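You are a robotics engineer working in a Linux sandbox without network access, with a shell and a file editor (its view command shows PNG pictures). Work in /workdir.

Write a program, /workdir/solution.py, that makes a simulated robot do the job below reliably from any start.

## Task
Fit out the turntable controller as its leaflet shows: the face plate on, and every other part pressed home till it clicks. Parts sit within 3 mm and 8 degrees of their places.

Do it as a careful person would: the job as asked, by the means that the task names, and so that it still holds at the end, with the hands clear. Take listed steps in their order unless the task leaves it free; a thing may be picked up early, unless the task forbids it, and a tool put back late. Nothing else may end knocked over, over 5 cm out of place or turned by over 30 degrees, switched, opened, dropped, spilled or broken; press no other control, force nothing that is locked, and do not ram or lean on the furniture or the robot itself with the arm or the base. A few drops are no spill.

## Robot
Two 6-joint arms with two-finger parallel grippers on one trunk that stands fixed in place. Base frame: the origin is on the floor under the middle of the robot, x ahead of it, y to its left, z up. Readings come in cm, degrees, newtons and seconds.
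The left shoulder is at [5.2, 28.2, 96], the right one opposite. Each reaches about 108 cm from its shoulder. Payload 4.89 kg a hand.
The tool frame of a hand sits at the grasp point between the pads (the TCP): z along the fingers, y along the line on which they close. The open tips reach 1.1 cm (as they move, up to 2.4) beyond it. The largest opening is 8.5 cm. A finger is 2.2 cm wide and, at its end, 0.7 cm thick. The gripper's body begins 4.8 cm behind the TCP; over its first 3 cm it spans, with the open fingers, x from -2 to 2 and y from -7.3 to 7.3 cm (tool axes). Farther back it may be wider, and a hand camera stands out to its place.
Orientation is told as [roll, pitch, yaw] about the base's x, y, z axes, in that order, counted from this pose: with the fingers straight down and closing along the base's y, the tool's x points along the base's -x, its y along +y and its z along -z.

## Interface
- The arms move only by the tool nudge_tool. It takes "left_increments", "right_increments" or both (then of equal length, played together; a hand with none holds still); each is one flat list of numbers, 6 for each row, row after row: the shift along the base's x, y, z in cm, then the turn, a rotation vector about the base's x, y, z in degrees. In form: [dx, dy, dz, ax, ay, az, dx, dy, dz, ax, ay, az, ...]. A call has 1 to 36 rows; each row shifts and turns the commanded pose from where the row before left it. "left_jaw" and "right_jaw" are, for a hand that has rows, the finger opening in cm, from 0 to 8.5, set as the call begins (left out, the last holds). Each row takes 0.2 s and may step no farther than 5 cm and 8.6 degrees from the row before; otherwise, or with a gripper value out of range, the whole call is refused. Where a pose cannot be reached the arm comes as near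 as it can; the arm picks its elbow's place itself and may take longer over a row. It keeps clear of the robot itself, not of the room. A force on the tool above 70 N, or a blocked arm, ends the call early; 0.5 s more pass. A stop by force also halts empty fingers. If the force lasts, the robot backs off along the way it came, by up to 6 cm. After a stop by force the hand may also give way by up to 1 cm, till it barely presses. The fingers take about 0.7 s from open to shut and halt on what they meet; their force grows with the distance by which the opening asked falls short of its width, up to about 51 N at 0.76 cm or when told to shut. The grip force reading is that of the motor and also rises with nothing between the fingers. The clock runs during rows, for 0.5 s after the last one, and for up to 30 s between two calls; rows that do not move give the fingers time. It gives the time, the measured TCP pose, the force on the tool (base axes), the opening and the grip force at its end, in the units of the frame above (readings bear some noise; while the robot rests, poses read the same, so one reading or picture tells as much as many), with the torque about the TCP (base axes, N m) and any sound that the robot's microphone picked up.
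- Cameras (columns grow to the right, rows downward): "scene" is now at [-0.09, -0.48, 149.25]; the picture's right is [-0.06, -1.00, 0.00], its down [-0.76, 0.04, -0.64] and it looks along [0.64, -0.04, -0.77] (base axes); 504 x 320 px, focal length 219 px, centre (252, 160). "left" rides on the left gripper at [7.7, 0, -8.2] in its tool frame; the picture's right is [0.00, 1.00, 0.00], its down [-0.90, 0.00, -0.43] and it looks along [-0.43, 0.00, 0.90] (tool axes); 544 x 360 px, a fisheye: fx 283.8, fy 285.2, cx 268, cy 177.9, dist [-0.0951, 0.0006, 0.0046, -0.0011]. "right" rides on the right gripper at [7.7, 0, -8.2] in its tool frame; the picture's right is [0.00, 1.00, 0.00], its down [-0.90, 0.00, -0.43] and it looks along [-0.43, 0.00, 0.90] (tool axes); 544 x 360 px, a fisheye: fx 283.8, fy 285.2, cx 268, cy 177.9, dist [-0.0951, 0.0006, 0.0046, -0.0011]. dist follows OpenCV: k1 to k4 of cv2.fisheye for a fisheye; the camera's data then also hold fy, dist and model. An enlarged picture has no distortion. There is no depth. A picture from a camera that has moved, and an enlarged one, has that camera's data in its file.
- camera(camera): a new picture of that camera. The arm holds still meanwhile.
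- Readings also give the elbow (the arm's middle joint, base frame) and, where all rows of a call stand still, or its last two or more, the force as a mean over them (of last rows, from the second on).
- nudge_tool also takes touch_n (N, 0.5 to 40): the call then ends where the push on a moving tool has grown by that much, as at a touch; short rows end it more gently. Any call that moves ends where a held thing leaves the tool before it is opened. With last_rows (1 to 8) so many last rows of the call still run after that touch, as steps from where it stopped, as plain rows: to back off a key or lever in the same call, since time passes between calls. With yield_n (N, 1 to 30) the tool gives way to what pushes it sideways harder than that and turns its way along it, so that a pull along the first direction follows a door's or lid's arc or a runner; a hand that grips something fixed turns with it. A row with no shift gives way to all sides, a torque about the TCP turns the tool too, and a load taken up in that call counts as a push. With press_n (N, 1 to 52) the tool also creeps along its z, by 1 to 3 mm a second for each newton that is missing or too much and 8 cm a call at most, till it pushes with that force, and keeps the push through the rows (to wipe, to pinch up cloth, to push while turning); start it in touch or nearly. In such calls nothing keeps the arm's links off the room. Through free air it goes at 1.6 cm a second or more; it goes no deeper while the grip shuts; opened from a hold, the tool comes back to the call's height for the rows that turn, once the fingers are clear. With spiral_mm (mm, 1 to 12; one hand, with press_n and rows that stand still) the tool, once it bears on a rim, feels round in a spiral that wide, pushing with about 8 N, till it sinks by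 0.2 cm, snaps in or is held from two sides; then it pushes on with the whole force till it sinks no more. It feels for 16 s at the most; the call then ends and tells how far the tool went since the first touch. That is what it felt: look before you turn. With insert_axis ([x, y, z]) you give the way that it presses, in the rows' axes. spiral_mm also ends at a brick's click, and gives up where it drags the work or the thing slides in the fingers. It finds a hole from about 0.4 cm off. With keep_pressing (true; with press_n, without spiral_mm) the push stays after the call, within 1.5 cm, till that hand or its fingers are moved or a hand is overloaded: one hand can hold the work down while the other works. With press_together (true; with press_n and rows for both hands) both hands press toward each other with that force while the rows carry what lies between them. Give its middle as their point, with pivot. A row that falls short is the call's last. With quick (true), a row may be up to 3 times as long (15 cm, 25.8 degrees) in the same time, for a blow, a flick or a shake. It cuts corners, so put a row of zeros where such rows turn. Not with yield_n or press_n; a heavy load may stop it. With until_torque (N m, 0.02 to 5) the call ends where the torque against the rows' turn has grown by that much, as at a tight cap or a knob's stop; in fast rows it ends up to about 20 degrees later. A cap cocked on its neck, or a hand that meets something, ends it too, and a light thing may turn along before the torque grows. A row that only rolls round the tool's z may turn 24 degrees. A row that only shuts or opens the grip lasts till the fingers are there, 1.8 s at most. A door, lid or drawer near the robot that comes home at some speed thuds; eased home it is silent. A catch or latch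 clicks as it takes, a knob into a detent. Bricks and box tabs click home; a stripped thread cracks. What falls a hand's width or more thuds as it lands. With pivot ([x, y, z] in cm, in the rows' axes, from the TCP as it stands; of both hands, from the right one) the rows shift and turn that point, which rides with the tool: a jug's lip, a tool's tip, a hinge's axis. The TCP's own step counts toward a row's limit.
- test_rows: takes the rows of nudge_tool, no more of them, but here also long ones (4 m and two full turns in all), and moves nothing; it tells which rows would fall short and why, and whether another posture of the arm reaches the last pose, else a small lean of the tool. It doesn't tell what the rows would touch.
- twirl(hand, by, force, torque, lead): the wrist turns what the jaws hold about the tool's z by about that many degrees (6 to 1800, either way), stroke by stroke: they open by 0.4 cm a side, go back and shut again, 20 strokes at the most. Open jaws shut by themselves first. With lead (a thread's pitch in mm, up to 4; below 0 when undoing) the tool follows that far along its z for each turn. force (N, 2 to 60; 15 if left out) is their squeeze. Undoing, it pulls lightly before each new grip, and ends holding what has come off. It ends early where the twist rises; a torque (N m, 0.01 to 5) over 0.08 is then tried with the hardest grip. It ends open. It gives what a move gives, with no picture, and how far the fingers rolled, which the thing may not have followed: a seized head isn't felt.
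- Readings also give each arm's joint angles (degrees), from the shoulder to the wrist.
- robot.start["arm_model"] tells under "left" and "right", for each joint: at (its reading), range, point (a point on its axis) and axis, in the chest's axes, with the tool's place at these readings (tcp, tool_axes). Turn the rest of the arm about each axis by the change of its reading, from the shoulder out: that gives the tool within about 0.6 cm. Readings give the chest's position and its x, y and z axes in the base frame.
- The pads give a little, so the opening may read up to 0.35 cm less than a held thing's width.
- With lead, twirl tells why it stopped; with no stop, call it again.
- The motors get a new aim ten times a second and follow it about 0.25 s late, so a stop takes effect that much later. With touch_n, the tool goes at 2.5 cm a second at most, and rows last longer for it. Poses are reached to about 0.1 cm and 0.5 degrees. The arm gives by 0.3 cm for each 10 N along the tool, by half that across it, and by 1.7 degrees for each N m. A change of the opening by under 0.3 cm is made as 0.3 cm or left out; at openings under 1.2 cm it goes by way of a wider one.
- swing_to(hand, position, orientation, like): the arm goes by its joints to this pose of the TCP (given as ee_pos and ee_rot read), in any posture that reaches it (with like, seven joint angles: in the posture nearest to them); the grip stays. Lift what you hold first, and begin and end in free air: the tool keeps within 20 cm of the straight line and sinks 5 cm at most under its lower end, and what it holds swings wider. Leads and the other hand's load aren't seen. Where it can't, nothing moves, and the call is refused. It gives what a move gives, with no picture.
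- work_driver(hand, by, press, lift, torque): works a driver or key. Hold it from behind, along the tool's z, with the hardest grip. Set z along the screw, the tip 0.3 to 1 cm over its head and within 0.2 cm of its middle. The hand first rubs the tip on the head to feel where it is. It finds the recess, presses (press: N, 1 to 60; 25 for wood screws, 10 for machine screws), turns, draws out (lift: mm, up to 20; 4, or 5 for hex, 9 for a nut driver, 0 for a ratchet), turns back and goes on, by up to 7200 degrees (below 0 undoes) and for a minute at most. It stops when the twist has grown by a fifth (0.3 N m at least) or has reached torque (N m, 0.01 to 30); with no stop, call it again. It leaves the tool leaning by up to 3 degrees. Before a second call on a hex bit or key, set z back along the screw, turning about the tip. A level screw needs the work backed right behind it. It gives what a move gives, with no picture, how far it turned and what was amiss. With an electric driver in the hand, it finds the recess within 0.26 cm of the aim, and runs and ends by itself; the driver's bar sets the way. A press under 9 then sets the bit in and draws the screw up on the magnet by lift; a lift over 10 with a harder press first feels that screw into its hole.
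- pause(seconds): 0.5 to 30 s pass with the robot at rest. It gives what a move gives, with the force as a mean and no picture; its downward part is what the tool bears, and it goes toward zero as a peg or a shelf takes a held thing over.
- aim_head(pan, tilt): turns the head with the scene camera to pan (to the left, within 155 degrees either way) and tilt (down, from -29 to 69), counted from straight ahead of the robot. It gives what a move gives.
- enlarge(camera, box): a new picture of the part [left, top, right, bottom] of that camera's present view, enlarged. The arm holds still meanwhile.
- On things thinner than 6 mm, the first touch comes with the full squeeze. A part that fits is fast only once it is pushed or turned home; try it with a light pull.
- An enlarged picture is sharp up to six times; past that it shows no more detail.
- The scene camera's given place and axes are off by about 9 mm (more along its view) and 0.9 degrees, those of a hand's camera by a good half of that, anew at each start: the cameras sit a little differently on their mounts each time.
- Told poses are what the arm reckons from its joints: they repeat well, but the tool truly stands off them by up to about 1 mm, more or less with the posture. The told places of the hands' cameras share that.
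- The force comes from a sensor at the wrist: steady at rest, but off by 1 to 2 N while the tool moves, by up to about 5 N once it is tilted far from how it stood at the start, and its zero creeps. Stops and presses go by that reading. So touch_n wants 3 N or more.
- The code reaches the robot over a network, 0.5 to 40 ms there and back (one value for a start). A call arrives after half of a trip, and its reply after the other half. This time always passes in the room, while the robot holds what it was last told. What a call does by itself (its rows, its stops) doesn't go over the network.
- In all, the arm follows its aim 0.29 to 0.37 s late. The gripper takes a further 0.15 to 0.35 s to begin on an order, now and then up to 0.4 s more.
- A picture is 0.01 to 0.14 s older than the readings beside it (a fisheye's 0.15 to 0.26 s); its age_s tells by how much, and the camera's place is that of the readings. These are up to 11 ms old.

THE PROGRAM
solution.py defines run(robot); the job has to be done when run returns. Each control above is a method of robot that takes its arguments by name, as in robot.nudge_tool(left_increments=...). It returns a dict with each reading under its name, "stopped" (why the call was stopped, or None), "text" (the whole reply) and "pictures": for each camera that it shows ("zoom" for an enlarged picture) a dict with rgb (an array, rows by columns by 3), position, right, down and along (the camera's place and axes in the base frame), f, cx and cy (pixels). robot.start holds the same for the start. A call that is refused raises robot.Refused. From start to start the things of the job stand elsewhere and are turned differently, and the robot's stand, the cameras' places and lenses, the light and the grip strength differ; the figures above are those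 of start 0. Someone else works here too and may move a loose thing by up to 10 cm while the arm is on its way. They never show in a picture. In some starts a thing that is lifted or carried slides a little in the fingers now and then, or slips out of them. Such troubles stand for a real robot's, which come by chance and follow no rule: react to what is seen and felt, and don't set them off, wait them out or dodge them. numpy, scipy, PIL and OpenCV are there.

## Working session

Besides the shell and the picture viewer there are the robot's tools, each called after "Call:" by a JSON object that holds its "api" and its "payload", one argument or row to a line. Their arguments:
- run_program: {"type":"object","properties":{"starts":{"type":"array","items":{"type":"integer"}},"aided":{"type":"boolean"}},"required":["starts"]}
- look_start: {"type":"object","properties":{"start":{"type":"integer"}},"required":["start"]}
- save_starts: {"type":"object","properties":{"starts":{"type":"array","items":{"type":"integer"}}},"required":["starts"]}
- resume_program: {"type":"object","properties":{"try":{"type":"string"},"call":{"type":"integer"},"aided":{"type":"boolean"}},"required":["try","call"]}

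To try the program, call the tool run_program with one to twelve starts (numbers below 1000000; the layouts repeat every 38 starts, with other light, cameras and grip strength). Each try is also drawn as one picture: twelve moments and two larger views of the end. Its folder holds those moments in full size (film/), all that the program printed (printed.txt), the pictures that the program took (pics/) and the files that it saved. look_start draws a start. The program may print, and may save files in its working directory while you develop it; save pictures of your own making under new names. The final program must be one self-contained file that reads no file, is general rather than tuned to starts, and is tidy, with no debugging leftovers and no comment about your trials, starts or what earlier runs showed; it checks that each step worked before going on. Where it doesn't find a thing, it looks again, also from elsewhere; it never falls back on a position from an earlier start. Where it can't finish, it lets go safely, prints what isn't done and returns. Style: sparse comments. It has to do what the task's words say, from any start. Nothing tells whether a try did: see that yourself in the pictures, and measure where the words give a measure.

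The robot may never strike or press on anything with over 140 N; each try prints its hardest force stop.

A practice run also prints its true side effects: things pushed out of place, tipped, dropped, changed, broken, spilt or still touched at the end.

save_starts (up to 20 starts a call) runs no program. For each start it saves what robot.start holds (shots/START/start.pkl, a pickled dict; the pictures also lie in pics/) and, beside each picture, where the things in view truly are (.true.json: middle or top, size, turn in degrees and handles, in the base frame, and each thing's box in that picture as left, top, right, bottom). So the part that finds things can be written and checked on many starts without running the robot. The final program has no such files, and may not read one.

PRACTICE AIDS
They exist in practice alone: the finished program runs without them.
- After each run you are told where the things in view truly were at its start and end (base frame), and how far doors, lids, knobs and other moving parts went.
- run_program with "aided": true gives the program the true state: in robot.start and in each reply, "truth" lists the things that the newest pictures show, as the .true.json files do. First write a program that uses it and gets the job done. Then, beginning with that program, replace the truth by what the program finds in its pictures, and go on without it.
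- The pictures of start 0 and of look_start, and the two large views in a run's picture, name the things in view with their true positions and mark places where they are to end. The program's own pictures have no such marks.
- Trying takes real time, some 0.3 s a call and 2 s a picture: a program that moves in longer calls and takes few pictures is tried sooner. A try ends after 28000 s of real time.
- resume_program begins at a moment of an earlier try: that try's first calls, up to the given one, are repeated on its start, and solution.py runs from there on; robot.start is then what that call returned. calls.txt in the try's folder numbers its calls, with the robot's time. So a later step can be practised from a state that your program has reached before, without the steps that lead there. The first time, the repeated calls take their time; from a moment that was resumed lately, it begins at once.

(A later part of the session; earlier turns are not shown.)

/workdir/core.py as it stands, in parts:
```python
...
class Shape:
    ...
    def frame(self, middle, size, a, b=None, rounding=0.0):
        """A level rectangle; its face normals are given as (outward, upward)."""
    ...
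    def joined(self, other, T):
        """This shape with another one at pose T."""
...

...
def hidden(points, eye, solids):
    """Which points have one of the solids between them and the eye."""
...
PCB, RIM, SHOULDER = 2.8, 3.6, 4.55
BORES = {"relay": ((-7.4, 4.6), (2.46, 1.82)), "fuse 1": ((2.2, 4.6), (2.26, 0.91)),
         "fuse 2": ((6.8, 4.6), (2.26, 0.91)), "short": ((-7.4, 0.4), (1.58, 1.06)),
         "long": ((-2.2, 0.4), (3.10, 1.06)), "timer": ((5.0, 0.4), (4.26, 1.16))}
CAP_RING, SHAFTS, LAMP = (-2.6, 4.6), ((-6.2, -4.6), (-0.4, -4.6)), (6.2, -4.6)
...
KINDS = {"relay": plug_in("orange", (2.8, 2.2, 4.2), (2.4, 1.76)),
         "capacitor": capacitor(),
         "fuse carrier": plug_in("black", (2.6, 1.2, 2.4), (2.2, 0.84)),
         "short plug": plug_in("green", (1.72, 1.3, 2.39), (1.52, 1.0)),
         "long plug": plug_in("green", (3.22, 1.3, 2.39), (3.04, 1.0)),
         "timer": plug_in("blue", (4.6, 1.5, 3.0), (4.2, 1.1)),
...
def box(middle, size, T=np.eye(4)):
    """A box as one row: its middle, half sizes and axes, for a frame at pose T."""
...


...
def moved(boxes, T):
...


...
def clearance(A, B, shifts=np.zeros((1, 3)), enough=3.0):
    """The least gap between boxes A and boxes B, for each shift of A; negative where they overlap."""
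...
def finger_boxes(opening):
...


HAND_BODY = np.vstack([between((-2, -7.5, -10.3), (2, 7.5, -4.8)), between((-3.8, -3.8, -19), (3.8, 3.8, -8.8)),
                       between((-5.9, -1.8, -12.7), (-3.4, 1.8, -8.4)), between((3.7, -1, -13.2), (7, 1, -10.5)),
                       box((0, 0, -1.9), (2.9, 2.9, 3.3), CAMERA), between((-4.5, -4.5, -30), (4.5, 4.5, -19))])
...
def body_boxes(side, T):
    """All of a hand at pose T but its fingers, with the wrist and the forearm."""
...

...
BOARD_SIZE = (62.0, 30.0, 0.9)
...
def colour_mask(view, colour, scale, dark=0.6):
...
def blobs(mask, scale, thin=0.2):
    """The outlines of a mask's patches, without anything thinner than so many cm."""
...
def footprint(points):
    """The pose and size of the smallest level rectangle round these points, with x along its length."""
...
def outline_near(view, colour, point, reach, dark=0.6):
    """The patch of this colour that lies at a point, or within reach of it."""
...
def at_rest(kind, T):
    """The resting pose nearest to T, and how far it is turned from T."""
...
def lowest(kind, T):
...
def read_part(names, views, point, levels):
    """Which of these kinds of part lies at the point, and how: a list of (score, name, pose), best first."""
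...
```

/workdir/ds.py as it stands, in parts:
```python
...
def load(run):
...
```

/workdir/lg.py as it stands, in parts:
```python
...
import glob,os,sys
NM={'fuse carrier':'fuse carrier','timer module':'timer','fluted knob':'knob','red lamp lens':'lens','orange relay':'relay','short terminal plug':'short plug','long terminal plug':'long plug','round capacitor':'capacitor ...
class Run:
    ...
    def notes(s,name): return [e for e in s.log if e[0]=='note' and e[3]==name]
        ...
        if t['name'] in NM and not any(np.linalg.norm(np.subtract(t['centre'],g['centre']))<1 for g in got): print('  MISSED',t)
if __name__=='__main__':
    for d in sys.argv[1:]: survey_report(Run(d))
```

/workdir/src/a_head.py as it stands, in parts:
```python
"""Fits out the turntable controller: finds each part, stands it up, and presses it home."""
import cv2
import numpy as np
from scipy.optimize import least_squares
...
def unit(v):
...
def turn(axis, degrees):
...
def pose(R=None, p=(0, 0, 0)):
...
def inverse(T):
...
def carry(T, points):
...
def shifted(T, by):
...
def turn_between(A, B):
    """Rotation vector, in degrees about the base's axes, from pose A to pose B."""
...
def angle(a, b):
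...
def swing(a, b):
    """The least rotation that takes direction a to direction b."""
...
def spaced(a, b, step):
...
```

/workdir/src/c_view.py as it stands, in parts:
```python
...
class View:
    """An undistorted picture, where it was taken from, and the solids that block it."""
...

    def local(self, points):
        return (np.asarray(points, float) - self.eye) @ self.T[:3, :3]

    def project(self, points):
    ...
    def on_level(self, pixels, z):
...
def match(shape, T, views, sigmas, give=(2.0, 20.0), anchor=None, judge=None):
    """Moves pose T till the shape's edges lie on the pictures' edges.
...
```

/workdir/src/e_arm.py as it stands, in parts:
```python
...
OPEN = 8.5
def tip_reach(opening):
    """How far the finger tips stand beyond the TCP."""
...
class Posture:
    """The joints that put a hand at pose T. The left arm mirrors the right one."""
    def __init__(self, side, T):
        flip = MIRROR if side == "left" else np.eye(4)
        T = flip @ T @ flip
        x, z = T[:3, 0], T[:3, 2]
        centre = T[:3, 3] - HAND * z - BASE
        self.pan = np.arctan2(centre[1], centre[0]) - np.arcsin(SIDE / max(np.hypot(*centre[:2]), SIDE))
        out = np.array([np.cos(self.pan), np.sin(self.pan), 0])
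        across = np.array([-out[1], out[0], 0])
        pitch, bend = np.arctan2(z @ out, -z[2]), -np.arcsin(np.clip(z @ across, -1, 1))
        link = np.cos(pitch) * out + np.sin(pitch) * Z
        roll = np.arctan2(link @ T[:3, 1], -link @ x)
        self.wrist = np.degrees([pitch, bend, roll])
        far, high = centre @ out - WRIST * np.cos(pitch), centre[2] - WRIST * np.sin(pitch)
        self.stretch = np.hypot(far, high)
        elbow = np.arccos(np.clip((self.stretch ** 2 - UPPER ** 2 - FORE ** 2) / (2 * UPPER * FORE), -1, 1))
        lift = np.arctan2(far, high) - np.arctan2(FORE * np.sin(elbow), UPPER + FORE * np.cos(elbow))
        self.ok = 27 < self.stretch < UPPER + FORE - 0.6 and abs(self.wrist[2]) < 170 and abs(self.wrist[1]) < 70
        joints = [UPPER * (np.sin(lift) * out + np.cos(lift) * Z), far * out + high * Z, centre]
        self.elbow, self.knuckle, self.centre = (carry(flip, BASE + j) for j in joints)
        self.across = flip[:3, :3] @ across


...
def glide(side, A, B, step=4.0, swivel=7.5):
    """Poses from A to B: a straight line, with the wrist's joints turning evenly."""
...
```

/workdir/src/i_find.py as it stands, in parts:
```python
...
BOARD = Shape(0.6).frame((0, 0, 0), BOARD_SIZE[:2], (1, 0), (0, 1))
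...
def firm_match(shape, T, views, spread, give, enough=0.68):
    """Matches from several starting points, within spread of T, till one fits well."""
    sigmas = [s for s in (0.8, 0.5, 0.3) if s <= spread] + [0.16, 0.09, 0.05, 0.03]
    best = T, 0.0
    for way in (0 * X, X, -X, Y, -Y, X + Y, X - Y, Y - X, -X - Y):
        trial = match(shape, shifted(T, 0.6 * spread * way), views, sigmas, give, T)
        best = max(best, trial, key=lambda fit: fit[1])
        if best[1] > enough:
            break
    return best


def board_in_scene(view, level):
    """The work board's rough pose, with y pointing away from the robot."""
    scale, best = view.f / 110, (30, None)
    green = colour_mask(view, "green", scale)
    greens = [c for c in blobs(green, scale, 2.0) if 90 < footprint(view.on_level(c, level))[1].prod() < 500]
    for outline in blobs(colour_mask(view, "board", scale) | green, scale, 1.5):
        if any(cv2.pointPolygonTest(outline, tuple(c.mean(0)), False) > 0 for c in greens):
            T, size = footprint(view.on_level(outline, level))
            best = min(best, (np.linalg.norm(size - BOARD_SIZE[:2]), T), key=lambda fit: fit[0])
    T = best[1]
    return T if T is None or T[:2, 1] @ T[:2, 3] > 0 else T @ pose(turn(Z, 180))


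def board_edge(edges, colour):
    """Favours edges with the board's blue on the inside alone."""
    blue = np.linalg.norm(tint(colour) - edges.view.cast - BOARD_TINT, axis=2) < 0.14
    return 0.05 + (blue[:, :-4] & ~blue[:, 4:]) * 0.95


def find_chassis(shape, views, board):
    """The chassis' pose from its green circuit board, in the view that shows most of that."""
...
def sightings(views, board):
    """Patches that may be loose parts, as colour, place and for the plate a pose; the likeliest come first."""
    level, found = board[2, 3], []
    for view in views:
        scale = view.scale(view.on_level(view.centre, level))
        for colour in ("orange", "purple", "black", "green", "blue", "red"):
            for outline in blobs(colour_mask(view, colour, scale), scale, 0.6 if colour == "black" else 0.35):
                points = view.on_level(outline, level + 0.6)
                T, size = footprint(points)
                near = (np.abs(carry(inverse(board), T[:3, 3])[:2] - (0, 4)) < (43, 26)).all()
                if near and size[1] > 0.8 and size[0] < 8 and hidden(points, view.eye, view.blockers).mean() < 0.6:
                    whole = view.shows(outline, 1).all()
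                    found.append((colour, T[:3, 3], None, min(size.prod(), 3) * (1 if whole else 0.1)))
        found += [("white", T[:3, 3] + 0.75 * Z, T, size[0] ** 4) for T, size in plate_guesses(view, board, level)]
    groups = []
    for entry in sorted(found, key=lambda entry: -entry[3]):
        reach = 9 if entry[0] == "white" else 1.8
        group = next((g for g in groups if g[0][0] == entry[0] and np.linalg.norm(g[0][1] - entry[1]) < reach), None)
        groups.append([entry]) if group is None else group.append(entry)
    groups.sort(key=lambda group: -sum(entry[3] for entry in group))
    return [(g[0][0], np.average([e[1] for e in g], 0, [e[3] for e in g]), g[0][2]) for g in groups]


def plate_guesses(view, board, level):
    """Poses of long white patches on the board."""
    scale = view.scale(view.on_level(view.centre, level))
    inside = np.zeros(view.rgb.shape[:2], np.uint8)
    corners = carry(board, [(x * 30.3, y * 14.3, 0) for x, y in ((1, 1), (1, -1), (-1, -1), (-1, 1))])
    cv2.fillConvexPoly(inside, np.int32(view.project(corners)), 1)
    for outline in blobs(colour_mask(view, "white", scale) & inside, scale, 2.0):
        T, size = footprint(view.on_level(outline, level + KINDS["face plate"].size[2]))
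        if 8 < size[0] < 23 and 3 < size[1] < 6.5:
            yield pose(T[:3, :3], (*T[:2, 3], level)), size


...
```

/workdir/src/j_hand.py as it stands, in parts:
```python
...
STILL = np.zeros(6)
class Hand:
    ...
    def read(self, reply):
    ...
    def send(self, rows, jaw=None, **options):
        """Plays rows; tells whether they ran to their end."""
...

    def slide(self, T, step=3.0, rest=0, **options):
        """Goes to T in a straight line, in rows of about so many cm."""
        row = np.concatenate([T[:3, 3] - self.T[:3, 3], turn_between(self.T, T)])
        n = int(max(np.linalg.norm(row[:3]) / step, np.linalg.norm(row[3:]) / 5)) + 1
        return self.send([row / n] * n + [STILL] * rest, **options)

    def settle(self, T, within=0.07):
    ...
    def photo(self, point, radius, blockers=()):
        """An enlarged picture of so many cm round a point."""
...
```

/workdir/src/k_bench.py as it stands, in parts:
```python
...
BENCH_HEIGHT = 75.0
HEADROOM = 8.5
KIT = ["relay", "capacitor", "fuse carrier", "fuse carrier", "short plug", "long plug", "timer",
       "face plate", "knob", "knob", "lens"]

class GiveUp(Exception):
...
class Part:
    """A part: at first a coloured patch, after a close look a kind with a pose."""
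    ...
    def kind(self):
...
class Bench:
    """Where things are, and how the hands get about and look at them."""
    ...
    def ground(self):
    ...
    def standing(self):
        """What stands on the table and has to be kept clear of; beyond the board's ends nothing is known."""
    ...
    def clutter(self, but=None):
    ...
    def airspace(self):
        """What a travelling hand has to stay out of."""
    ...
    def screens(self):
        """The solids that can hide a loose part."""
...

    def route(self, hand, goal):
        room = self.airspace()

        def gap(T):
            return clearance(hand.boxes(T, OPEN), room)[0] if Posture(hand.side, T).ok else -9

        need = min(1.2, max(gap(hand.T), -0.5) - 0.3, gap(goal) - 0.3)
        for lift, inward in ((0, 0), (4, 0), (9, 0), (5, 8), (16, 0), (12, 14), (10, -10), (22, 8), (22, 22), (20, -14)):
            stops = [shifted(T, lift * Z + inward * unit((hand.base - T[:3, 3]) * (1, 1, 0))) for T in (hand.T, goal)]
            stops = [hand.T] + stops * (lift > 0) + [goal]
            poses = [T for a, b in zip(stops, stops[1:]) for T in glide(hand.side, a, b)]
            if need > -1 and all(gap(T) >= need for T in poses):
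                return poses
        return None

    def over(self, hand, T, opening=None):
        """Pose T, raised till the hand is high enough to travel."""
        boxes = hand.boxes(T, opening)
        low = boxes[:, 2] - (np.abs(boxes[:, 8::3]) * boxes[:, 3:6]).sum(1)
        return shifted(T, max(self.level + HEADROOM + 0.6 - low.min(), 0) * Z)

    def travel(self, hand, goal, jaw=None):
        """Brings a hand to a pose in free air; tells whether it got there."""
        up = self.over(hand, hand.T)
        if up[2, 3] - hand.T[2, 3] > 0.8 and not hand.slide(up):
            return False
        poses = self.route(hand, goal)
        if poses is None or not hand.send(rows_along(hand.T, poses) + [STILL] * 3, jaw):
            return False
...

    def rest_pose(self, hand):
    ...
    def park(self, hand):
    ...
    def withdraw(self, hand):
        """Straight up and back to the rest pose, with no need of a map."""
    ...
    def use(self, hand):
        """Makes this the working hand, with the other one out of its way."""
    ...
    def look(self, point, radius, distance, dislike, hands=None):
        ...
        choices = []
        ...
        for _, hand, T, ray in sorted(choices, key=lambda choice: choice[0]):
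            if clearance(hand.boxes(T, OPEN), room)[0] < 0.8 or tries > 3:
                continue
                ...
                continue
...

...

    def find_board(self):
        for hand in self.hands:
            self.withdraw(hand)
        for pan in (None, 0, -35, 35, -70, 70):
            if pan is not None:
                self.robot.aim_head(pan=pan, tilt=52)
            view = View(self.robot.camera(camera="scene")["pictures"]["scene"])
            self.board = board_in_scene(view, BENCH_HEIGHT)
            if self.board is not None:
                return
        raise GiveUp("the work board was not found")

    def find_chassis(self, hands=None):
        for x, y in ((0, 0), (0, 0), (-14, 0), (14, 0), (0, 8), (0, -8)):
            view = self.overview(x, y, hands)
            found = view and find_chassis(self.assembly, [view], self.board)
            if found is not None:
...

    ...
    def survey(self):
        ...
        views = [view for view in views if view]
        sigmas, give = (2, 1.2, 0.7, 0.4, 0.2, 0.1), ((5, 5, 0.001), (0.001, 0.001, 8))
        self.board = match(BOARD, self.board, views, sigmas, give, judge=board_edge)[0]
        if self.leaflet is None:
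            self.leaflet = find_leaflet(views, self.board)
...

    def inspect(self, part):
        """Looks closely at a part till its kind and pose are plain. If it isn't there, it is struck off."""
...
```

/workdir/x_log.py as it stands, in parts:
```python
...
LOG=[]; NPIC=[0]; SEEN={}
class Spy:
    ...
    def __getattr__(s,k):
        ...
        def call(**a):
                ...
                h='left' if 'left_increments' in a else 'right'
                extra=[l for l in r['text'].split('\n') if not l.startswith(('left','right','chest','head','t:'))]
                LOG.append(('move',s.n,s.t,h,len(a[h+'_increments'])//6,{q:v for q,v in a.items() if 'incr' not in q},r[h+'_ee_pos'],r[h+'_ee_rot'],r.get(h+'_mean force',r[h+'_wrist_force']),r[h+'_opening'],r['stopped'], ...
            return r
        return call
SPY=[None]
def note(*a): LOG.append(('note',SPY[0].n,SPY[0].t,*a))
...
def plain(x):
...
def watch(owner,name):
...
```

```bash
cd /workdir
python3 - <<'E'
s=open('src/e_arm.py').read()
s=s.replace('self.ok = 27 < self.stretch','self.ok = 18 < self.stretch')
open('src/e_arm.py','w').write(s)

s=open('src/c_view.py').read()
s=s.replace('''    def local(self, points):''','''    def within(self, T):
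        """The same view, told in the frame that stands at pose T."""
        view, R = copy.copy(self), T[:3, :3]
        view.T = inverse(T) @ self.T
        view.blockers = [np.column_stack([s[:, :3] @ R, s[:, 3] - s[:, :3] @ T[:3, 3]]) for s in self.blockers]
        return view

    def local(self, points):''')
open('src/c_view.py','w').write(s)
s=open('src/a_head.py').read()
s=s.replace('import cv2\n','import copy\n\nimport cv2\n',1)
open('src/a_head.py','w').write(s)

s=open('src/j_hand.py').read()
s=s.replace('''    def slide(self''','''    def can(self, poses):
        """Asks the robot whether the arm can follow these poses."""
        stops = [self.T] + poses[len(poses) % 3:-1:3][-34:] + poses[-1:]
        rows = [[*(B[:3, 3] - A[:3, 3]), *turn_between(A, B)] for A, B in zip(stops, stops[1:])]
        try:
            return "short" not in self.robot.test_rows(**{self.side + "_increments": np.ravel(rows).tolist()})["text"]
        except self.robot.Refused:
            return True

    def slide(self''')
open('src/j_hand.py','w').write(s)

s=open('src/i_find.py').read()
s=s.replace('''    """The work board's rough pose, with y pointing away from the robot."""
    scale, best = view.f / 110, (30, None)''','''    """How far off its size the work board seems, and its rough pose."""
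    scale, best = view.f / 110, (np.inf, None)''')
s=s.replace('''    T = best[1]
    return T if T is None or T[:2, 1] @ T[:2, 3] > 0 else T @ pose(turn(Z, 180))
''','''    return best


def facing_away(T):
    return T if T[:2, 1] @ T[:2, 3] > 0 else T @ pose(turn(Z, 180))


def find_board(views, guess):
    """The work board's pose, from the blue patches that lie on a guess at it."""
    points = [np.zeros((0, 3))]
    for view in views:
        scale = view.scale(view.on_level(view.centre, guess[2, 3]))
        for outline in blobs(colour_mask(view, "board", scale), scale, 2.5):
            patch = view.on_level(outline, guess[2, 3])
            if (np.abs(carry(inverse(guess), patch.mean(0))[:2]) < (33, 17)).all():
                points.append(patch)
    if len(points) > 1:
        T, size = footprint(np.vstack(points))
        guess = facing_away(T) if np.linalg.norm(size - BOARD_SIZE[:2]) < 5 else guess
    give = (5, 5, 0.001), (0.001, 0.001, 8)
    return match(BOARD, guess, views, (1.5, 0.8, 0.4, 0.2, 0.1), give, judge=board_edge)[0]
''')
s=s.replace('''        if 8 < size[0] < 23 and 3 < size[1] < 6.5:''','''        if 8 < size[0] < 23 and 3 < size[1] < 6.5 and not hidden(T[None, :3, 3], view.eye, view.blockers)[0]:''')
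s=s.replace('''    groups = []
    for entry in sorted(found, key=lambda entry: -entry[3]):
''','''    groups = []
    for entry in sorted(found, key=lambda entry: -entry[3]):
        if entry[0] == "black" and groups and groups[0][0][0] == "white":
            if (np.abs(carry(inverse(groups[0][0][2]), entry[1])[:2]) < (9, 1.8)).all():
                continue
''').replace('(0, 4)) < (43, 26)','(0, 4)) < (43, 25)')
open('src/i_find.py','w').write(s)

s=open('src/k_bench.py').read()
a=s.index('    def find_board(self):'); b=s.index('    def find_chassis(self')
s=s[:a]+'''    def find_board(self):
        best = board_in_scene(View(self.robot.start["pictures"]["scene"]), BENCH_HEIGHT)
        for hand in self.hands:
            self.withdraw(hand)
        for pan in (None, 0, -35, 35, -70, 70):
            if best[0] < (4 if pan is None else 25):
                break
            if pan is not None:
                self.robot.aim_head(pan=pan, tilt=52)
            view = View(self.robot.camera(camera="scene")["pictures"]["scene"])
            best = min(best, board_in_scene(view, BENCH_HEIGHT), key=lambda fit: fit[0])
        if best[0] > 35:
            raise GiveUp("the work board was not found")
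        self.board = facing_away(best[1])

'''+s[b:]
s=s.replace('''        sigmas, give = (2, 1.2, 0.7, 0.4, 0.2, 0.1), ((5, 5, 0.001), (0.001, 0.001, 8))
        self.board = match(BOARD, self.board, views, sigmas, give, judge=board_edge)[0]
''','''        self.board = find_board(views, self.board)
''')
a=s.index('    def route(self'); b=s.index('    def over(self')
s=s[:a]+'''    def routes(self, hand, start, goal):
        """Clear ways between two poses in free air, the shortest first."""
        room = self.airspace()

        def gap(T):
            return clearance(hand.boxes(T, OPEN), room)[0] if Posture(hand.side, T).ok else -9

        need = min(1.2, max(gap(start), -0.5) - 0.3, gap(goal) - 0.3)
        for lift, inward in DETOURS:
            stops = [shifted(T, lift * Z + inward * unit((hand.base - T[:3, 3]) * (1, 1, 0))) for T in (start, goal)]
            stops = [start] + stops * (lift > 0) + [goal]
            poses = [T for a, b in zip(stops, stops[1:]) for T in glide(hand.side, a, b)]
            if need > -1 and all(gap(T) >= need for T in poses):
                yield poses

'''+s[b:]
s=s.replace('''        poses = self.route(hand, goal)
''','''        poses = next((poses for poses in self.routes(hand, hand.T, goal) if hand.can(poses)), None)
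''').replace('HEADROOM = 8.5\n','HEADROOM = 8.5\nDETOURS = (0, 0), (4, 0), (9, 0), (5, 8), (16, 0), (12, 14), (10, -10), (22, 8), (22, 22), (20, -14)\n').replace('tries > 3','tries > 10')
open('src/k_bench.py','w').write(s)
E
cat > src/l_plan.py <<'E'

# ---------------------------------------------------------------- planning a grasp

SHIFTS = np.array([(u, 0, s) for u in np.arange(-1.2, 1.21, 0.15) for s in np.arange(-0.6, 2.41, 0.1)])
LET_GO = 0.7


class Grip:
    """One way of turning the hand to a part, with all the places where the fingers could then sit."""

    def __init__(self, kind, R, width):
        self.R, self.width = R, width
        ends = abs(R[2, 1]) > 0.5
        middle = kind.middle if ends else np.mean(kind.grip) * Z
        half = np.minimum(kind.size / 2, 1.6)
        if ends:
            face = [(x, y, 0) for x in spaced(-half[0], half[0], 0.15) for y in spaced(-half[1], half[1], 0.15)]
            points, cell = 0.7 * np.array(face), 0.008
        elif kind.round:
            points, cell = np.outer(spaced(*kind.grip, 0.05), Z) - middle, 0.065
        else:
            way = np.abs(np.cross(R[:, 1], Z))
            face = [a * way + z * Z for a in spaced(-half @ way, half @ way, 0.15) for z in spaced(*kind.grip, 0.15)]
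            points, cell = np.array(face) - middle, 0.0225
        on_pad = (points @ R)[None] - SHIFTS[:, None]
        area = cell * ((np.abs(on_pad[..., 0]) < 1.0) & (on_pad[..., 2] < -0.03)).sum(1)
        useful = (area > 0.3) & (SHIFTS[:, 2] - ((kind.corners - middle) @ R[:, 2]).min() < 4.2)
        self.shifts = SHIFTS[useful]
        self.cost = 25 / np.minimum(area[useful], 3.5) + 3 * np.abs(self.shifts[:, 0])
        self.G = pose(R, middle - tip_reach(width) * R[:, 2])

    def at(self, i):
        """The tool's pose in the part's frame."""
        return self.G @ pose(p=self.shifts[i])

    def gaps(self, boxes, T, room, enough):
        """For each place of the fingers, how far these boxes of the tool stay from the room with the part at T."""
        tool = T @ self.G
        return clearance(moved(boxes, tool), room, self.shifts @ tool[:3, :3].T, enough)

    def fingers(self, margin):
        return np.vstack([finger_boxes(self.width)[::4], finger_boxes(self.width + margin)])


def grips(kind, up, steepest=66):
    """The grips on a part that come from above; up is the base's z in the part's frame."""
    closings = [X, -X, Y, -Y]
    if kind.round:
        first = unit(np.cross(Z, up)) if abs(up[2]) < 0.99 else X
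        closings = [turn(Z, a) @ first for a in range(0, 360, 15)]
    for y in closings + [Z, -Z]:
        width = kind.size[np.abs(y).argmax()]
        if abs(y @ up) < 0.58 and width < 7:
            for a in np.arange(0, 360, 7.5):
                z = turn(y, a) @ (X if abs(y[2]) > 0.5 else -Z)
                if angle(z, -up) < steepest:
                    yield np.column_stack([np.cross(y, z), y, z]), width


def tight(gap, least, easy, weight):
    """The cost of a narrow gap."""
    return np.where(gap < least, np.inf, weight * np.clip((easy - gap) / (easy - least), 0, 1) ** 2)


def way_out(T):
    """The steepest way up that doesn't drag the fingers across what lies between them."""
    return unit(Z - T[2, 1] * T[:3, 1])


class Move:
    """A hand takes a part by a grasp, with its fingers open by gape, and brings it to a goal pose."""

    def __init__(self, hand, grasp, width, gape, goal, seated):
        self.hand, self.grasp, self.width, self.gape = hand, grasp, width, gape
        self.goal, self.seated = goal, seated


class Planner:
    """Finds the move that brings a part to its seat, or else to a better position on the board."""

    def __init__(self, bench, part, seat, shunned):
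        self.bench, self.part, self.kind, self.seat, self.shunned = bench, part, part.kind, seat, shunned
        self.room = np.vstack([bench.ground(), bench.standing()])
        self.clutter = bench.clutter(part)
        self.up = part.T[2, :3]
        self.turns = list(grips(self.kind, self.up))
        self.taken, self.tests = {}, 0

    def best(self):
        upright = self.up[2] > 0.9
        sideways = [lambda R: [way * np.cross(R[:, 1], Z if abs(R[2, 1]) < 0.5 else w) for way in (1, -1)
                               for w in (X, Y)[:1 + (abs(R[2, 1]) > 0.5)]]]
        stages = [lambda: self.to_seat(0, 16)]
        stages += [] if upright else [lambda: self.to_board(lambda R: [Z])]
        stages += [lambda: self.to_seat(16, 39)]
        stages += [lambda: self.to_board((lambda R: [Z]) if upright else sideways[0])]
        stages += [lambda: self.to_board(lambda R: [-Z])]
        for worst in (110, 400):
            for stage in stages:
                for cost, move in stage():
                    if cost > worst:
                        break
                    if self.feasible(move):
                        return move
        return None

    def taking(self, n):
        """A grip, and for each place of the fingers the cost of taking the part so and the opening for that."""
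        if n not in self.taken:
            grip, T = Grip(self.kind, *self.turns[n]), self.part.T
            cost, gape = np.full(len(grip.shifts), np.inf), 0
            tool = T @ grip.G
            if len(cost) and any(Posture(hand.side, tool).ok for hand in self.bench.hands):
                base = grip.cost + tight(grip.gaps(HAND_BODY, T, self.room, 2), 0.5, 2, 15)
                base += tight(grip.gaps(HAND_BODY, T, self.clutter, 1), -2, 0.6, 150)
                base += 0.15 * angle(tool[:3, 2], -Z) + 25 * abs(tool[2, 1])
                base += sum(60 for R in self.shunned if np.linalg.norm(R - tool[:3, :3]) < 0.5)
                costs = [base + extra + tight(grip.gaps(grip.fingers(margin), T, self.room, 0.5), 0.04, 0.35, 14)
                         + tight(grip.gaps(grip.fingers(margin), T, self.clutter, 0.6), -1.2, 0.5, 250)
                         for margin, extra in ((1.7, 0), (0.8, 10))]
                cost, gape = np.minimum(*costs), grip.width + np.where(costs[0] <= costs[1], 1.7, 0.8)
            self.taken[n] = grip, cost, gape
        return self.taken[n]

    def reaching(self, hand, T, opening):
        """The cost of a hand's posture at pose T."""
        arm = Posture(hand.side, T)
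        if not arm.ok or not Posture(hand.side, self.bench.over(hand, T, opening)).ok:
            return np.inf
        return 0.3 * max(abs(arm.wrist[2]) - 140, 0) + max(28 - arm.stretch, arm.stretch - 78, 0)

    def hands_for(self, grasp):
        tool = self.part.T @ grasp
        for hand in self.bench.hands:
            cost = self.reaching(hand, tool, OPEN)
            if cost < np.inf:
                yield hand, cost + 12 * (hand is not self.bench.hand), Posture(hand.side, tool).wrist

    def to_seat(self, least, most):
        spins = range(0, 360, 15) if self.kind.round else (0,) if self.part.name == "face plate" else (0, 180)
        options, known = [], {}
        for n, (R, _) in enumerate(self.turns):
            lean = angle(R[:, 2], -Z)
            if not least <= lean < most or abs(R[2, 1]) > 0.5 or self.taking(n)[1].min(initial=np.inf) == np.inf:
                continue
            grip, taking, gape = self.taking(n)
            for goal in (self.seat @ pose(turn(Z, spin)) for spin in spins):
                key = tuple(np.round((goal @ grip.G)[:3].ravel(), 2) + 0.0)
                if key not in known:
                    known[key] = (tight(grip.gaps(grip.fingers(LET_GO), goal, self.room, 0.6), 0.1, 0.45, 20)
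                                  + tight(grip.gaps(HAND_BODY, goal, self.room, 2), 0.5, 2, 15))
                cost = taking + known[key] + 1.2 * lean if len(known[key]) == len(taking) else taking + np.inf
                i = cost.argmin()
                if cost[i] < np.inf:
                    options.append((cost[i], grip.at(i), grip.width, gape[i], goal))
        moves, best = [], np.inf
        for cost, grasp, width, gape, goal in sorted(options, key=lambda option: option[0]):
            if len(moves) > 40 and cost > best + 15:
                break
            for hand, effort, wrist in self.hands_for(grasp):
                effort += self.reaching(hand, goal @ grasp, width)
                effort += 0.02 * np.linalg.norm(wrist - Posture(hand.side, goal @ grasp).wrist)
                effort += 0.01 * np.linalg.norm(wrist - Posture(hand.side, hand.T).wrist)
                if effort < np.inf:
                    moves.append((cost + effort, Move(hand, grasp, width, gape, goal, True)))
                    best = min(best, cost + effort)
        return sorted(moves, key=lambda entry: entry[0])

    def to_board(self, ups):
        """Moves that set the part down on a free spot, with one of the directions ups(grip's turn) upward."""
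        floor, options = box((0, 0, -5), (200, 200, 10)), []
        for n, (R, _) in enumerate(self.turns):
            for up in ups(R):
                lean = angle(R[:, 2], -up)
                if lean > 66 or self.taking(n)[1].min(initial=np.inf) == np.inf:
                    continue
                grip, taking, gape = self.taking(n)
                rest = pose(swing(up, Z))
                rest[:3, 3] = -carry(rest, self.kind.middle) * (1, 1, 0) - lowest(self.kind, rest) * Z
                squat = carry(rest, self.kind.corners)[:, 2].max() < min(self.kind.size[:2]) * 1.3
                cost = taking + 0.15 * lean + tight(grip.gaps(HAND_BODY, rest, floor, 2), 0.5, 2, 15)
                cost += tight(grip.gaps(grip.fingers(0)[:6], rest, floor, 0.5), -0.35 if squat else 0.03, 0.3, 22)
                i = cost.argmin()
                if cost[i] < np.inf:
                    options += [(cost[i] + effort, hand, grip.at(i), grip.width, gape[i], rest, wrist)
                                for hand, effort, wrist in self.hands_for(grip.at(i))]
        spots = self.free_spots() if options else []
        for cost, hand, grasp, width, gape, rest, wrist in sorted(options, key=lambda option: option[0])[:25]:
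            goals = []
            for dislike, spot in spots:
                for goal in (pose(turn(Z, yaw), spot) @ rest for yaw in range(0, 360, 20)):
                    arm = Posture(hand.side, goal @ grasp)
                    if arm.ok:
                        goals.append((dislike + 0.03 * np.linalg.norm(arm.wrist - wrist), goal))
            found = 0
            for _, goal in sorted(goals, key=lambda entry: entry[0]):
                tool = goal @ grasp
                boxes = hand.boxes(tool, width + 2)
                if found < 2 and self.reaching(hand, tool, width) < 4 and clearance(boxes, self.clutter)[0] > 0.6:
                    if clearance(boxes, self.room[2:])[0] > 1.2:
                        found += 1
                        yield cost, Move(hand, grasp, width, gape, goal, False)

    def free_spots(self):
        """Places on the board with room round them, and how ill each would serve."""
        bench = self.bench
        spots = carry(bench.board, [(x, y, 0) for x in range(-27, 28, 2) for y in range(-11, 12, 2)])
        others = np.vstack([bench.standing(), self.clutter])
        room = clearance(box((0, 0, 1.5), (0.1, 0.1, 1)), others, spots, 9) - self.kind.radius
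        base = min((hand.base for hand in bench.hands), key=lambda base: np.linalg.norm(base - self.seat[:3, 3]))
        far = np.linalg.norm((spots - base)[:, :2], axis=1)
        dislike = -3 * np.minimum(room, 5) + 0.5 * np.maximum(np.maximum(far - 82, 38 - far), 0)
        dislike += 0.08 * (np.linalg.norm(spots - self.part.point, axis=1) + np.linalg.norm(spots - self.seat[:3, 3], axis=1))
        chosen = []
        for i in np.argsort(dislike):
            if room[i] > 1.5 and len(chosen) < 14 and all(np.linalg.norm(spots[i] - s) > 4.5 for _, s in chosen):
                chosen.append((dislike[i], spots[i]))
        return chosen

    def feasible(self, move):
        """Whether the arm stays clear on its way down to both ends, and can go from one to the other."""
        bench, hand = self.bench, move.hand
        take, put = self.part.T @ move.grasp, move.goal @ move.grasp
        rise = np.array([1.2, 3, 5.5])[:, None]
        for T, opening, way in ((take, move.gape, way_out(take)), (put, move.width + LET_GO, Z)):
            if clearance(body_boxes(hand.side, T), self.room, np.vstack([0 * Z, rise * way])).min() < 0.45:
                return False
            if clearance(moved(finger_boxes(opening), T), self.room, rise * way).min() < 0.05:
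                return False
        above = [bench.over(hand, T, OPEN) for T in (take, shifted(put, 4 * Z))]
        across = next(bench.routes(hand, *above), None)
        there = next(bench.routes(hand, bench.over(hand, hand.T), above[0]), None)
        if across is None or there is None or self.tests > 30:
            return False
        self.tests += 1
        bench.use(hand)
        there = next(bench.routes(hand, bench.over(hand, hand.T), above[0]), there)
        return hand.can(there + [take] * 3 + above[:1] * 3 + across + [put])
E
cat > src/m_work.py <<'E'

# ---------------------------------------------------------------- doing the job

def seats():
    """The steps in the leaflet's order: part, its pose on the chassis, and how far it sinks after entering."""
    def socket(name):
        return pose(p=(*BORES[name][0], PCB)), RIM - PCB

    yield "relay", *socket("relay")
    yield "capacitor", pose(p=(*CAP_RING, PCB)), RIM - PCB
    yield "fuse carrier", *socket("fuse 1")
    yield "fuse carrier", *socket("fuse 2")
    yield "short plug", *socket("short")
    yield "long plug", *socket("long")
    yield "timer", *socket("timer")
    yield "face plate", pose(p=(0, LAMP[1], 3.2)), 1.6
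    for xy in SHAFTS:
        yield "knob", pose(p=(*xy, 5.0)), 1.15
    yield "lens", pose(p=(*LAMP, 4.75)), 0.95


def spun_like(kind, goal, T):
    """A round part's goal, spun about its axis to lie as near to pose T as it can."""
    return pose(swing(T[:3, 2], goal[:3, 2]) @ T[:3, :3], goal[:3, 3]) if kind.round else goal


def overlap(kind, T, view):
    """How well a part at pose T covers the patch of its colour: 0 to 1."""
    outline = outline_near(view, kind.colour, carry(T, kind.middle), 0.5)
    if outline is None:
        return 0.0
    a, b = cv2.convexHull(outline), cv2.convexHull(np.float32(view.project(carry(T, kind.corners))))
    return cv2.intersectConvexConvex(a, b)[0] / max(cv2.contourArea(a), cv2.contourArea(b))


class Fitter:
    def __init__(self, robot):
        self.bench = Bench(robot)

    def fetch(self, name):
        """A loose part of this kind, looked at closely; the bench is searched anew while there is none."""
        bench, colour = self.bench, KINDS[name].colour
        for again in range(4):
            if again:
                bench.survey()
            while True:
                known = [part for part in bench.loose if part.name == name]
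                if known:
                    return known[0]
                unknown = [part for part in bench.loose if part.colour == colour and part.name is None]
                if not unknown:
                    break
                bench.inspect(unknown[0])
        return None

    def confirm(self, part, view):
        """Checks that a part still lies where it was seen, and sharpens its pose."""
        give = (0.5, 0.5, 0.08), (1.5, 1.5, 8)
        T, support = firm_match(part.kind.shape, part.T, [view], 0.3, give, 0.45)
        cover = 1.0 if part.colour == "white" else overlap(part.kind, T, view)
        if support < 0.25 or support + cover < 1.05:
            return False
        part.put(T)
        return True

    def pick(self, part, move):
        bench, hand = self.bench, move.hand
        if not bench.travel(hand, bench.over(hand, part.T @ move.grasp, OPEN), OPEN):
            return False
        if not self.confirm(part, hand.photo(part.point, part.kind.radius + 2.2, bench.screens())):
            return False
        goal = part.T @ move.grasp
        way = way_out(goal)
        hand.send([STILL] * 3, jaw=move.gape)
        near = shifted(goal, 0.6 * way)
        if hand.slide(shifted(goal, 4.5 * way)) and hand.slide(near, 0.5, touch_n=5):
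            hand.settle(near)
            if not hand.slide(goal, 0.1, rest=1, touch_n=4):
                hand.slide(shifted(hand.T, 0.12 * way), rest=1)
        if np.linalg.norm(hand.T[:3, 3] - goal[:3, 3]) > 0.45:
            hand.slide(shifted(hand.T, 3 * way))
            return False
        hand.grip(0)
        if abs(hand.opening + 0.17 - move.width) > 0.35:
            hand.grip(move.gape)
            hand.slide(shifted(hand.T, 3 * way))
            return False
        held, y = inverse(hand.T) @ part.T, move.grasp[:3, 1]
        R = swing(held[:3, :3] @ y, Y) @ held[:3, :3]
        part.put(pose(R, carry(held, part.kind.middle) * (1, 0, 1) - R @ part.kind.middle))
        bench.loose.remove(part)
        hand.load = part
        hand.slide(shifted(hand.T, 1.5 * way), 0.5)
        return True

    def holds(self, hand, width):
        return abs(hand.opening + 0.17 - width) < 0.45

    def check_load(self, hand, view, slack):
        """Measures how the part sits in the fingers; tells whether the picture bears that out."""
        part = hand.load
        give = (slack, 0.1, slack), (1, 25 * slack, 1)
        T, support = firm_match(part.kind.shape, part.T, [view.within(hand.T)], 0.3, give, 0.45)
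        if support > 0.25:
            part.put(T)
        return support > 0.25

    def look_at_load(self, hand):
        part = hand.load
        self.check_load(hand, hand.photo(carry(hand.T, part.point), part.kind.radius + 0.9), 0.2)

    def let_go(self, hand, opening):
        hand.grip(opening)
        hand.load = None
        hand.slide(shifted(hand.T, 2.5 * Z), 0.8)

    def set_down(self, move):
        bench, hand, part = self.bench, move.hand, move.hand.load
        if not bench.travel(hand, bench.over(hand, move.goal @ move.grasp)) or not self.holds(hand, move.width):
            return False
        self.look_at_load(hand)
        now = hand.T @ part.T
        R = swing(now[:3, :3] @ move.goal[2, :3], Z) @ now[:3, :3]
        goal = pose(R, move.goal[:3, 3]) @ inverse(part.T)
        if hand.slide(shifted(goal, 4 * Z)) and hand.slide(shifted(goal, 0.6 * Z), 0.5, touch_n=5):
            hand.settle(shifted(goal, 0.6 * Z), 0.15)
            hand.slide(shifted(goal, -0.4 * Z), 0.06, touch_n=3)
        placed = hand.T @ part.T
        self.let_go(hand, move.width + 1.6)
        placed = at_rest(part.kind, placed)[0]
        part.put(shifted(placed, (bench.level - lowest(part.kind, placed)) * Z))
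        bench.loose.insert(0, part)
        return True

    def check_chassis(self, view, spread):
        bench = self.bench
        T, support = firm_match(bench.assembly, bench.chassis, [view], spread, ((1, 1, 0.3), (0.4, 0.4, 4)), 0.6)
        return T if support > 0.45 else None

    def insert(self, move, seat, depth):
        bench, hand, part = self.bench, move.hand, move.hand.load
        seat = inverse(bench.chassis) @ move.goal
        if not bench.travel(hand, bench.over(hand, move.goal @ move.grasp)) or not self.holds(hand, move.width):
            return False
        self.look_at_load(hand)
        chassis = bench.chassis
        for height, radius in ((None, 10), (depth + 0.5, 7), (depth + 0.5, 7)):
            if height:
                goal = spun_like(part.kind, chassis @ seat, hand.T @ part.T) @ inverse(part.T)
                off = np.linalg.norm((goal[:3, 3] - hand.T[:3, 3])[:2])
                if off < 0.25 and hand.T[2, 3] - goal[2, 3] < height + 0.3:
                    break
                hand.slide(pose(goal[:3, :3], (*goal[:2, 3], hand.T[2, 3])))
                hand.slide(shifted(goal, height * Z), 0.5, touch_n=5)
                hand.settle(shifted(goal, height * Z), 0.12)
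                hand.send([STILL] * 2)
            view = hand.photo(carry(chassis, seat[:3, 3] + depth * Z), radius)
            if height:
                self.check_load(hand, view, 0.1)
            view.blockers += part.kind.shape.placed(hand.T @ part.T)
            chassis = self.check_chassis(view, 0.3)
            if chassis is None:
                return False
        goal = spun_like(part.kind, chassis @ seat, hand.T @ part.T) @ inverse(part.T)
        hand.settle(shifted(goal, (depth + 0.25) * Z), 0.06)
        clicks = hand.clicks
        self.press(hand, goal, part)
        self.let_go(hand, move.width + LET_GO)
        part.put(seat)
        bench.fitted.append(part)
        bench.assembly = bench.assembly.joined(part.kind.shape, seat)
        return True

    def press(self, hand, goal, part):
        for force, rows in ((8, 6), (20, 5), (35, 5), (50, 6))[:1 if part.name == "face plate" else 4]:
            clicks = hand.clicks
            hand.send([STILL] * rows, press_n=force, insert_axis=[0, 0, -1])
            print(part.name, force, np.round(hand.T[:3, 3] - goal[:3, 3], 2), hand.force, hand.clicks - clicks)
            if hand.clicks > clicks:
                break

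    def fit(self, name, seat, depth):
        bench, shunned = self.bench, []
        for _ in range(6):
            part = self.fetch(name)
            if part is None:
                return False
            move = Planner(bench, part, bench.chassis @ seat, shunned).best()
            if move is None:
                return False
            if not self.pick(part, move):
                part.name = None
                continue
            done = self.insert(move, seat, depth) if move.seated else self.set_down(move)
            if not done:
                raise GiveUp("lost")
            if move.seated:
                return True
        return False

    def work(self):
        bench = self.bench
        bench.find_board()
        bench.find_chassis()
        bench.use(bench.hand)
        bench.survey()
        for name, seat, depth in seats():
            if not self.fit(name, seat, depth):
                print("not fitted:", name)
        for hand in bench.hands:
            bench.park(hand)
E
cat > x_job.py <<'E'
watch(globals(),'firm_match'); watch(globals(),'overlap')
for _n in('confirm','pick','check_load','set_down','insert','check_chassis','fit'): watch(Fitter,_n)
_best=Planner.best
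def best(s):
    t0=time.process_time(); m=_best(s)
    note('plan',s.part.name,s.part.T,m and dict(hand=m.hand.side,grasp=m.grasp,width=m.width,gape=m.gape,goal=m.goal,seated=m.seated),time.process_time()-t0,s.room,s.clutter); return m
Planner.best=best
_sv=Bench.survey
def survey(b): _sv(b); note('map',b.board,b.chassis,b.leaflet,b.cloth,plain(b.loose))
Bench.survey=survey
@logged
def run(robot): Fitter(robot).work()
E
python3 - <<'E'
s=open('/workdir/x_log.py').read()
s=s.replace("""extra=[l for l in r['text'].split('\\n') if not l.startswith(('left','right','chest','head','t:'))]""","""extra=[l for l in r['text'].split('\\n') if not l.startswith(('left_','right_','chest','head','t:','left joints','right joints'))]+[q for q in r if 'sound' in q]""")
s=s.replace("""            return r
        return call""","""            if k=='test_rows' and 'short' in r['text']: LOG.append(('note',s.n,s.t,'short',r['text'][:200]))
            return r
        return call""")
open('/workdir/x_log.py','w').write(s)
E
cat > simplan.py <<'E'
# offline planner check on the true layouts of logged survey runs
from lg import *
import time
class Fake:
    class Refused(Exception): pass
    def __init__(s): s.start=pickle.load(open('shots/0/start.pkl','rb'))
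    def test_rows(s,**k): return {'text':'ok'}
def fake_bench(r):
    b=Bench(Fake()); e=r.notes('map')[0]; b.board,b.chassis,b.leaflet,b.cloth=e[4:8]
    b.loose=[Part(p['colour'],p['point'],p['name'],p['T']) for p in r.notes('parts')[0][4]]
    for h in b.hands: h.T=b.rest_pose(h); h.calibrated=h.parked=True
    b.use=lambda h:setattr(b,'hand',h); return b
if __name__=='__main__':
  for d in sys.argv[1:]:
    r=Run(d); b=fake_bench(r); print('==',d)
    for name,seat,depth in seats():
        p=next((p for p in b.loose if p.name==name),None)
        if p is None: continue
        for k in range(4):
            t0=time.time(); m=Planner(b,p,b.chassis@seat,[]).best()
            if m is None: print(name,'NO PLAN',time.time()-t0); break
            tk,pt=p.T@m.grasp,m.goal@m.grasp; tip=carry(m.grasp,(0,0,tip_reach(m.width)))
            print(f"{name:12} {m.hand.side:5} tilt {angle(p.T[:3,2],Z):.0f}->{angle(m.goal[:3,2],Z):.0f} {'seat' if m.seated else 'down'} w {m.width} gape {m.gape-m.width:.1f} lean {angle(tk[:3,2],-Z)*np.sign(tk[2,0]):.0f}/{angle(pt[:3,2],-Z)*np.sign(pt[2,0]):.0f} tip",tip.round(2),carry(inverse(b.board),m.goal[:3,3])[:2].round(),f'{time.time()-t0:.1f}s')
            p.put(m.goal)
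            if m.seated: b.loose.remove(p); p.put(seat); b.fitted.append(p); break
E
python3 build.py x_log.py x_job.py && python3 simplan.py runs/010_start20 runs/010_start27
```

```text
== runs/010_start20
relay        right tilt 90->0 down w 2.8 gape 1.7 lean -30/60 tip [0.   0.86 1.64] [17.  5.] 0.2s
relay        right tilt 0->0 seat w 2.2 gape 1.7 lean 0/0 tip [-0.    0.    2.33] [5. 8.] 0.2s
capacitor    right tilt 91->0 down w 2.48 gape 1.7 lean -31/60 tip [ 0.34 -0.07  2.12] [-15.   5.] 0.4s
capacitor    right tilt 0->0 seat w 2.48 gape 1.7 lean 0/0 tip [-0.    0.    1.23] [6. 4.] 4.0s
fuse carrier right tilt 90->0 down w 2.6 gape 1.7 lean -30/60 tip [0.   0.15 1.37] [17.  3.] 0.2s
fuse carrier right tilt 0->0 seat w 1.2 gape 1.7 lean 0/0 tip [-0.    0.    1.33] [ 8. -1.] 0.2s
fuse carrier right tilt 109->0 down w 2.6 gape 1.7 lean -50/60 tip [0.   0.23 1.24] [17.  3.] 0.1s
fuse carrier right tilt 0->0 seat w 1.2 gape 1.7 lean 0/0 tip [-0.    0.    1.33] [ 9. -5.] 0.2s
short plug   right tilt 92->0 down w 1.72 gape 1.7 lean -32/60 tip [0.   0.23 1.23] [-13.   1.] 0.2s
short plug   right tilt 0->0 seat w 1.3 gape 1.7 lean 0/0 tip [0.   0.   1.32] [1. 7.] 0.2s
long plug    right tilt 91->0 down w 3.22 gape 1.7 lean -31/60 tip [0.   0.23 1.23] [-21.   3.] 0.2s
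long plug    right tilt 0->0 seat w 1.3 gape 1.7 lean 0/0 tip [-0.    0.    1.32] [3. 2.] 0.3s
timer        right tilt 90->90 down w 4.6 gape 1.7 lean -22/-22 tip [ 0.   -0.03  2.1 ] [-15.  -0.] 0.3s
timer        left  tilt 90->0 down w 4.6 gape 1.7 lean -30/60 tip [0.   0.06 1.62] [-17.   7.] 0.2s
timer        right tilt 0->0 seat w 1.5 gape 1.7 lean 0/0 tip [0.   0.   1.33] [ 5. -5.] 0.3s
face plate   right tilt 0->0 seat w 4.0 gape 1.7 lean -0/0 tip [0.   0.   0.45] [-2. -1.] 0.2s
knob         right tilt 3->0 seat w 2.18 gape 1.7 lean -3/0 tip [-0.   -0.    0.43] [-3.  5.] 3.4s
knob         right tilt 0->0 seat w 2.18 gape 1.7 lean -0/0 tip [-0.   -0.    0.33] [-2. -1.] 3.3s
lens         right tilt 91->90 down w 1.62 gape 1.7 lean 25/15 tip [ 0.17 -0.51  0.81] [18. -1.] 0.8s
lens         right tilt 90->90 down w 1.68 gape 1.7 lean 0/0 tip [0.1  0.   0.52] [18. -1.] 1.5s
lens         right tilt 90->90 down w 1.68 gape 1.7 lean 0/0 tip [0.1  0.   0.52] [18. -1.] 1.2s
lens         right tilt 90->90 down w 1.68 gape 1.7 lean 0/0 tip [0.1  0.   0.52] [18. -1.] 1.3s
== runs/010_start27
relay        right tilt 90->0 down w 2.8 gape 1.7 lean -30/60 tip [ 0.   -0.17  2.42] [  1. -11.] 0.3s
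relay        right tilt 0->0 seat w 2.8 gape 1.7 lean 0/0 tip [ 0.   -0.    2.32] [-8.  7.] 0.3s
capacitor    right tilt 89->0 down w 2.48 gape 1.7 lean -29/60 tip [-0.06 -0.43  2.07] [-23.   9.] 0.4s
capacitor    right tilt 0->0 seat w 2.48 gape 1.7 lean 0/0 tip [-0.   -0.    1.23] [-3.  8.] 4.9s
fuse carrier right tilt 91->90 down w 2.6 gape 1.7 lean 1/-0 tip [ 0.   -0.3   1.63] [ -0. -12.] 0.4s
fuse carrier right tilt 90->0 down w 2.6 gape 1.7 lean -30/60 tip [0.   0.3  1.11] [ -1. -11.] 0.2s
fuse carrier left  tilt 0->0 seat w 1.2 gape 1.7 lean 0/0 tip [-0.    0.    1.33] [2. 8.] 0.3s
short plug   left  tilt 90->0 down w 1.72 gape 1.7 lean -30/60 tip [0.   0.06 1.31] [-19.   9.] 0.2s
short plug   left  tilt 0->0 seat w 1.3 gape 1.7 lean 0/0 tip [-0.    0.    1.32] [-7.  3.] 0.3s
long plug    left  tilt 91->0 down w 3.22 gape 1.7 lean -31/60 tip [0.   0.15 1.36] [-25.   1.] 0.2s
long plug    left  tilt 0->0 seat w 1.3 gape 1.7 lean 0/0 tip [0.   0.   1.32] [-2.  4.] 0.3s
timer        right tilt 92->0 down w 4.6 gape 1.7 lean -32/60 tip [0.   0.24 1.72] [17. -9.] 0.2s
timer        right tilt 0->0 seat w 1.5 gape 1.7 lean 0/0 tip [-0.    0.    1.33] [5. 4.] 0.3s
face plate   right tilt 0->0 seat w 4.0 gape 1.7 lean -0/0 tip [-0.    0.    0.45] [ 1. -1.] 0.2s
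knob         right tilt 1->0 seat w 2.18 gape 1.7 lean -16/-15 tip [0.91 0.25 0.57] [-5. -2.] 0.9s
knob         right tilt 4->0 seat w 2.18 gape 1.7 lean -4/0 tip [-0.   -0.    0.33] [ 0. -1.] 3.1s
lens         right tilt 161->90 down w 1.68 gape 1.7 lean 56/-15 tip [ 0.26 -0.08  0.29] [  7. -10.] 1.5s
lens         right tilt 90->0 down w 1.68 gape 1.7 lean 60/-30 tip [-0.37  0.12  0.3 ] [  7. -11.] 0.5s
lens         right tilt 0->0 seat w 1.68 gape 1.7 lean 0/0 tip [0.   0.   0.33] [ 7. -0.] 3.1s
```

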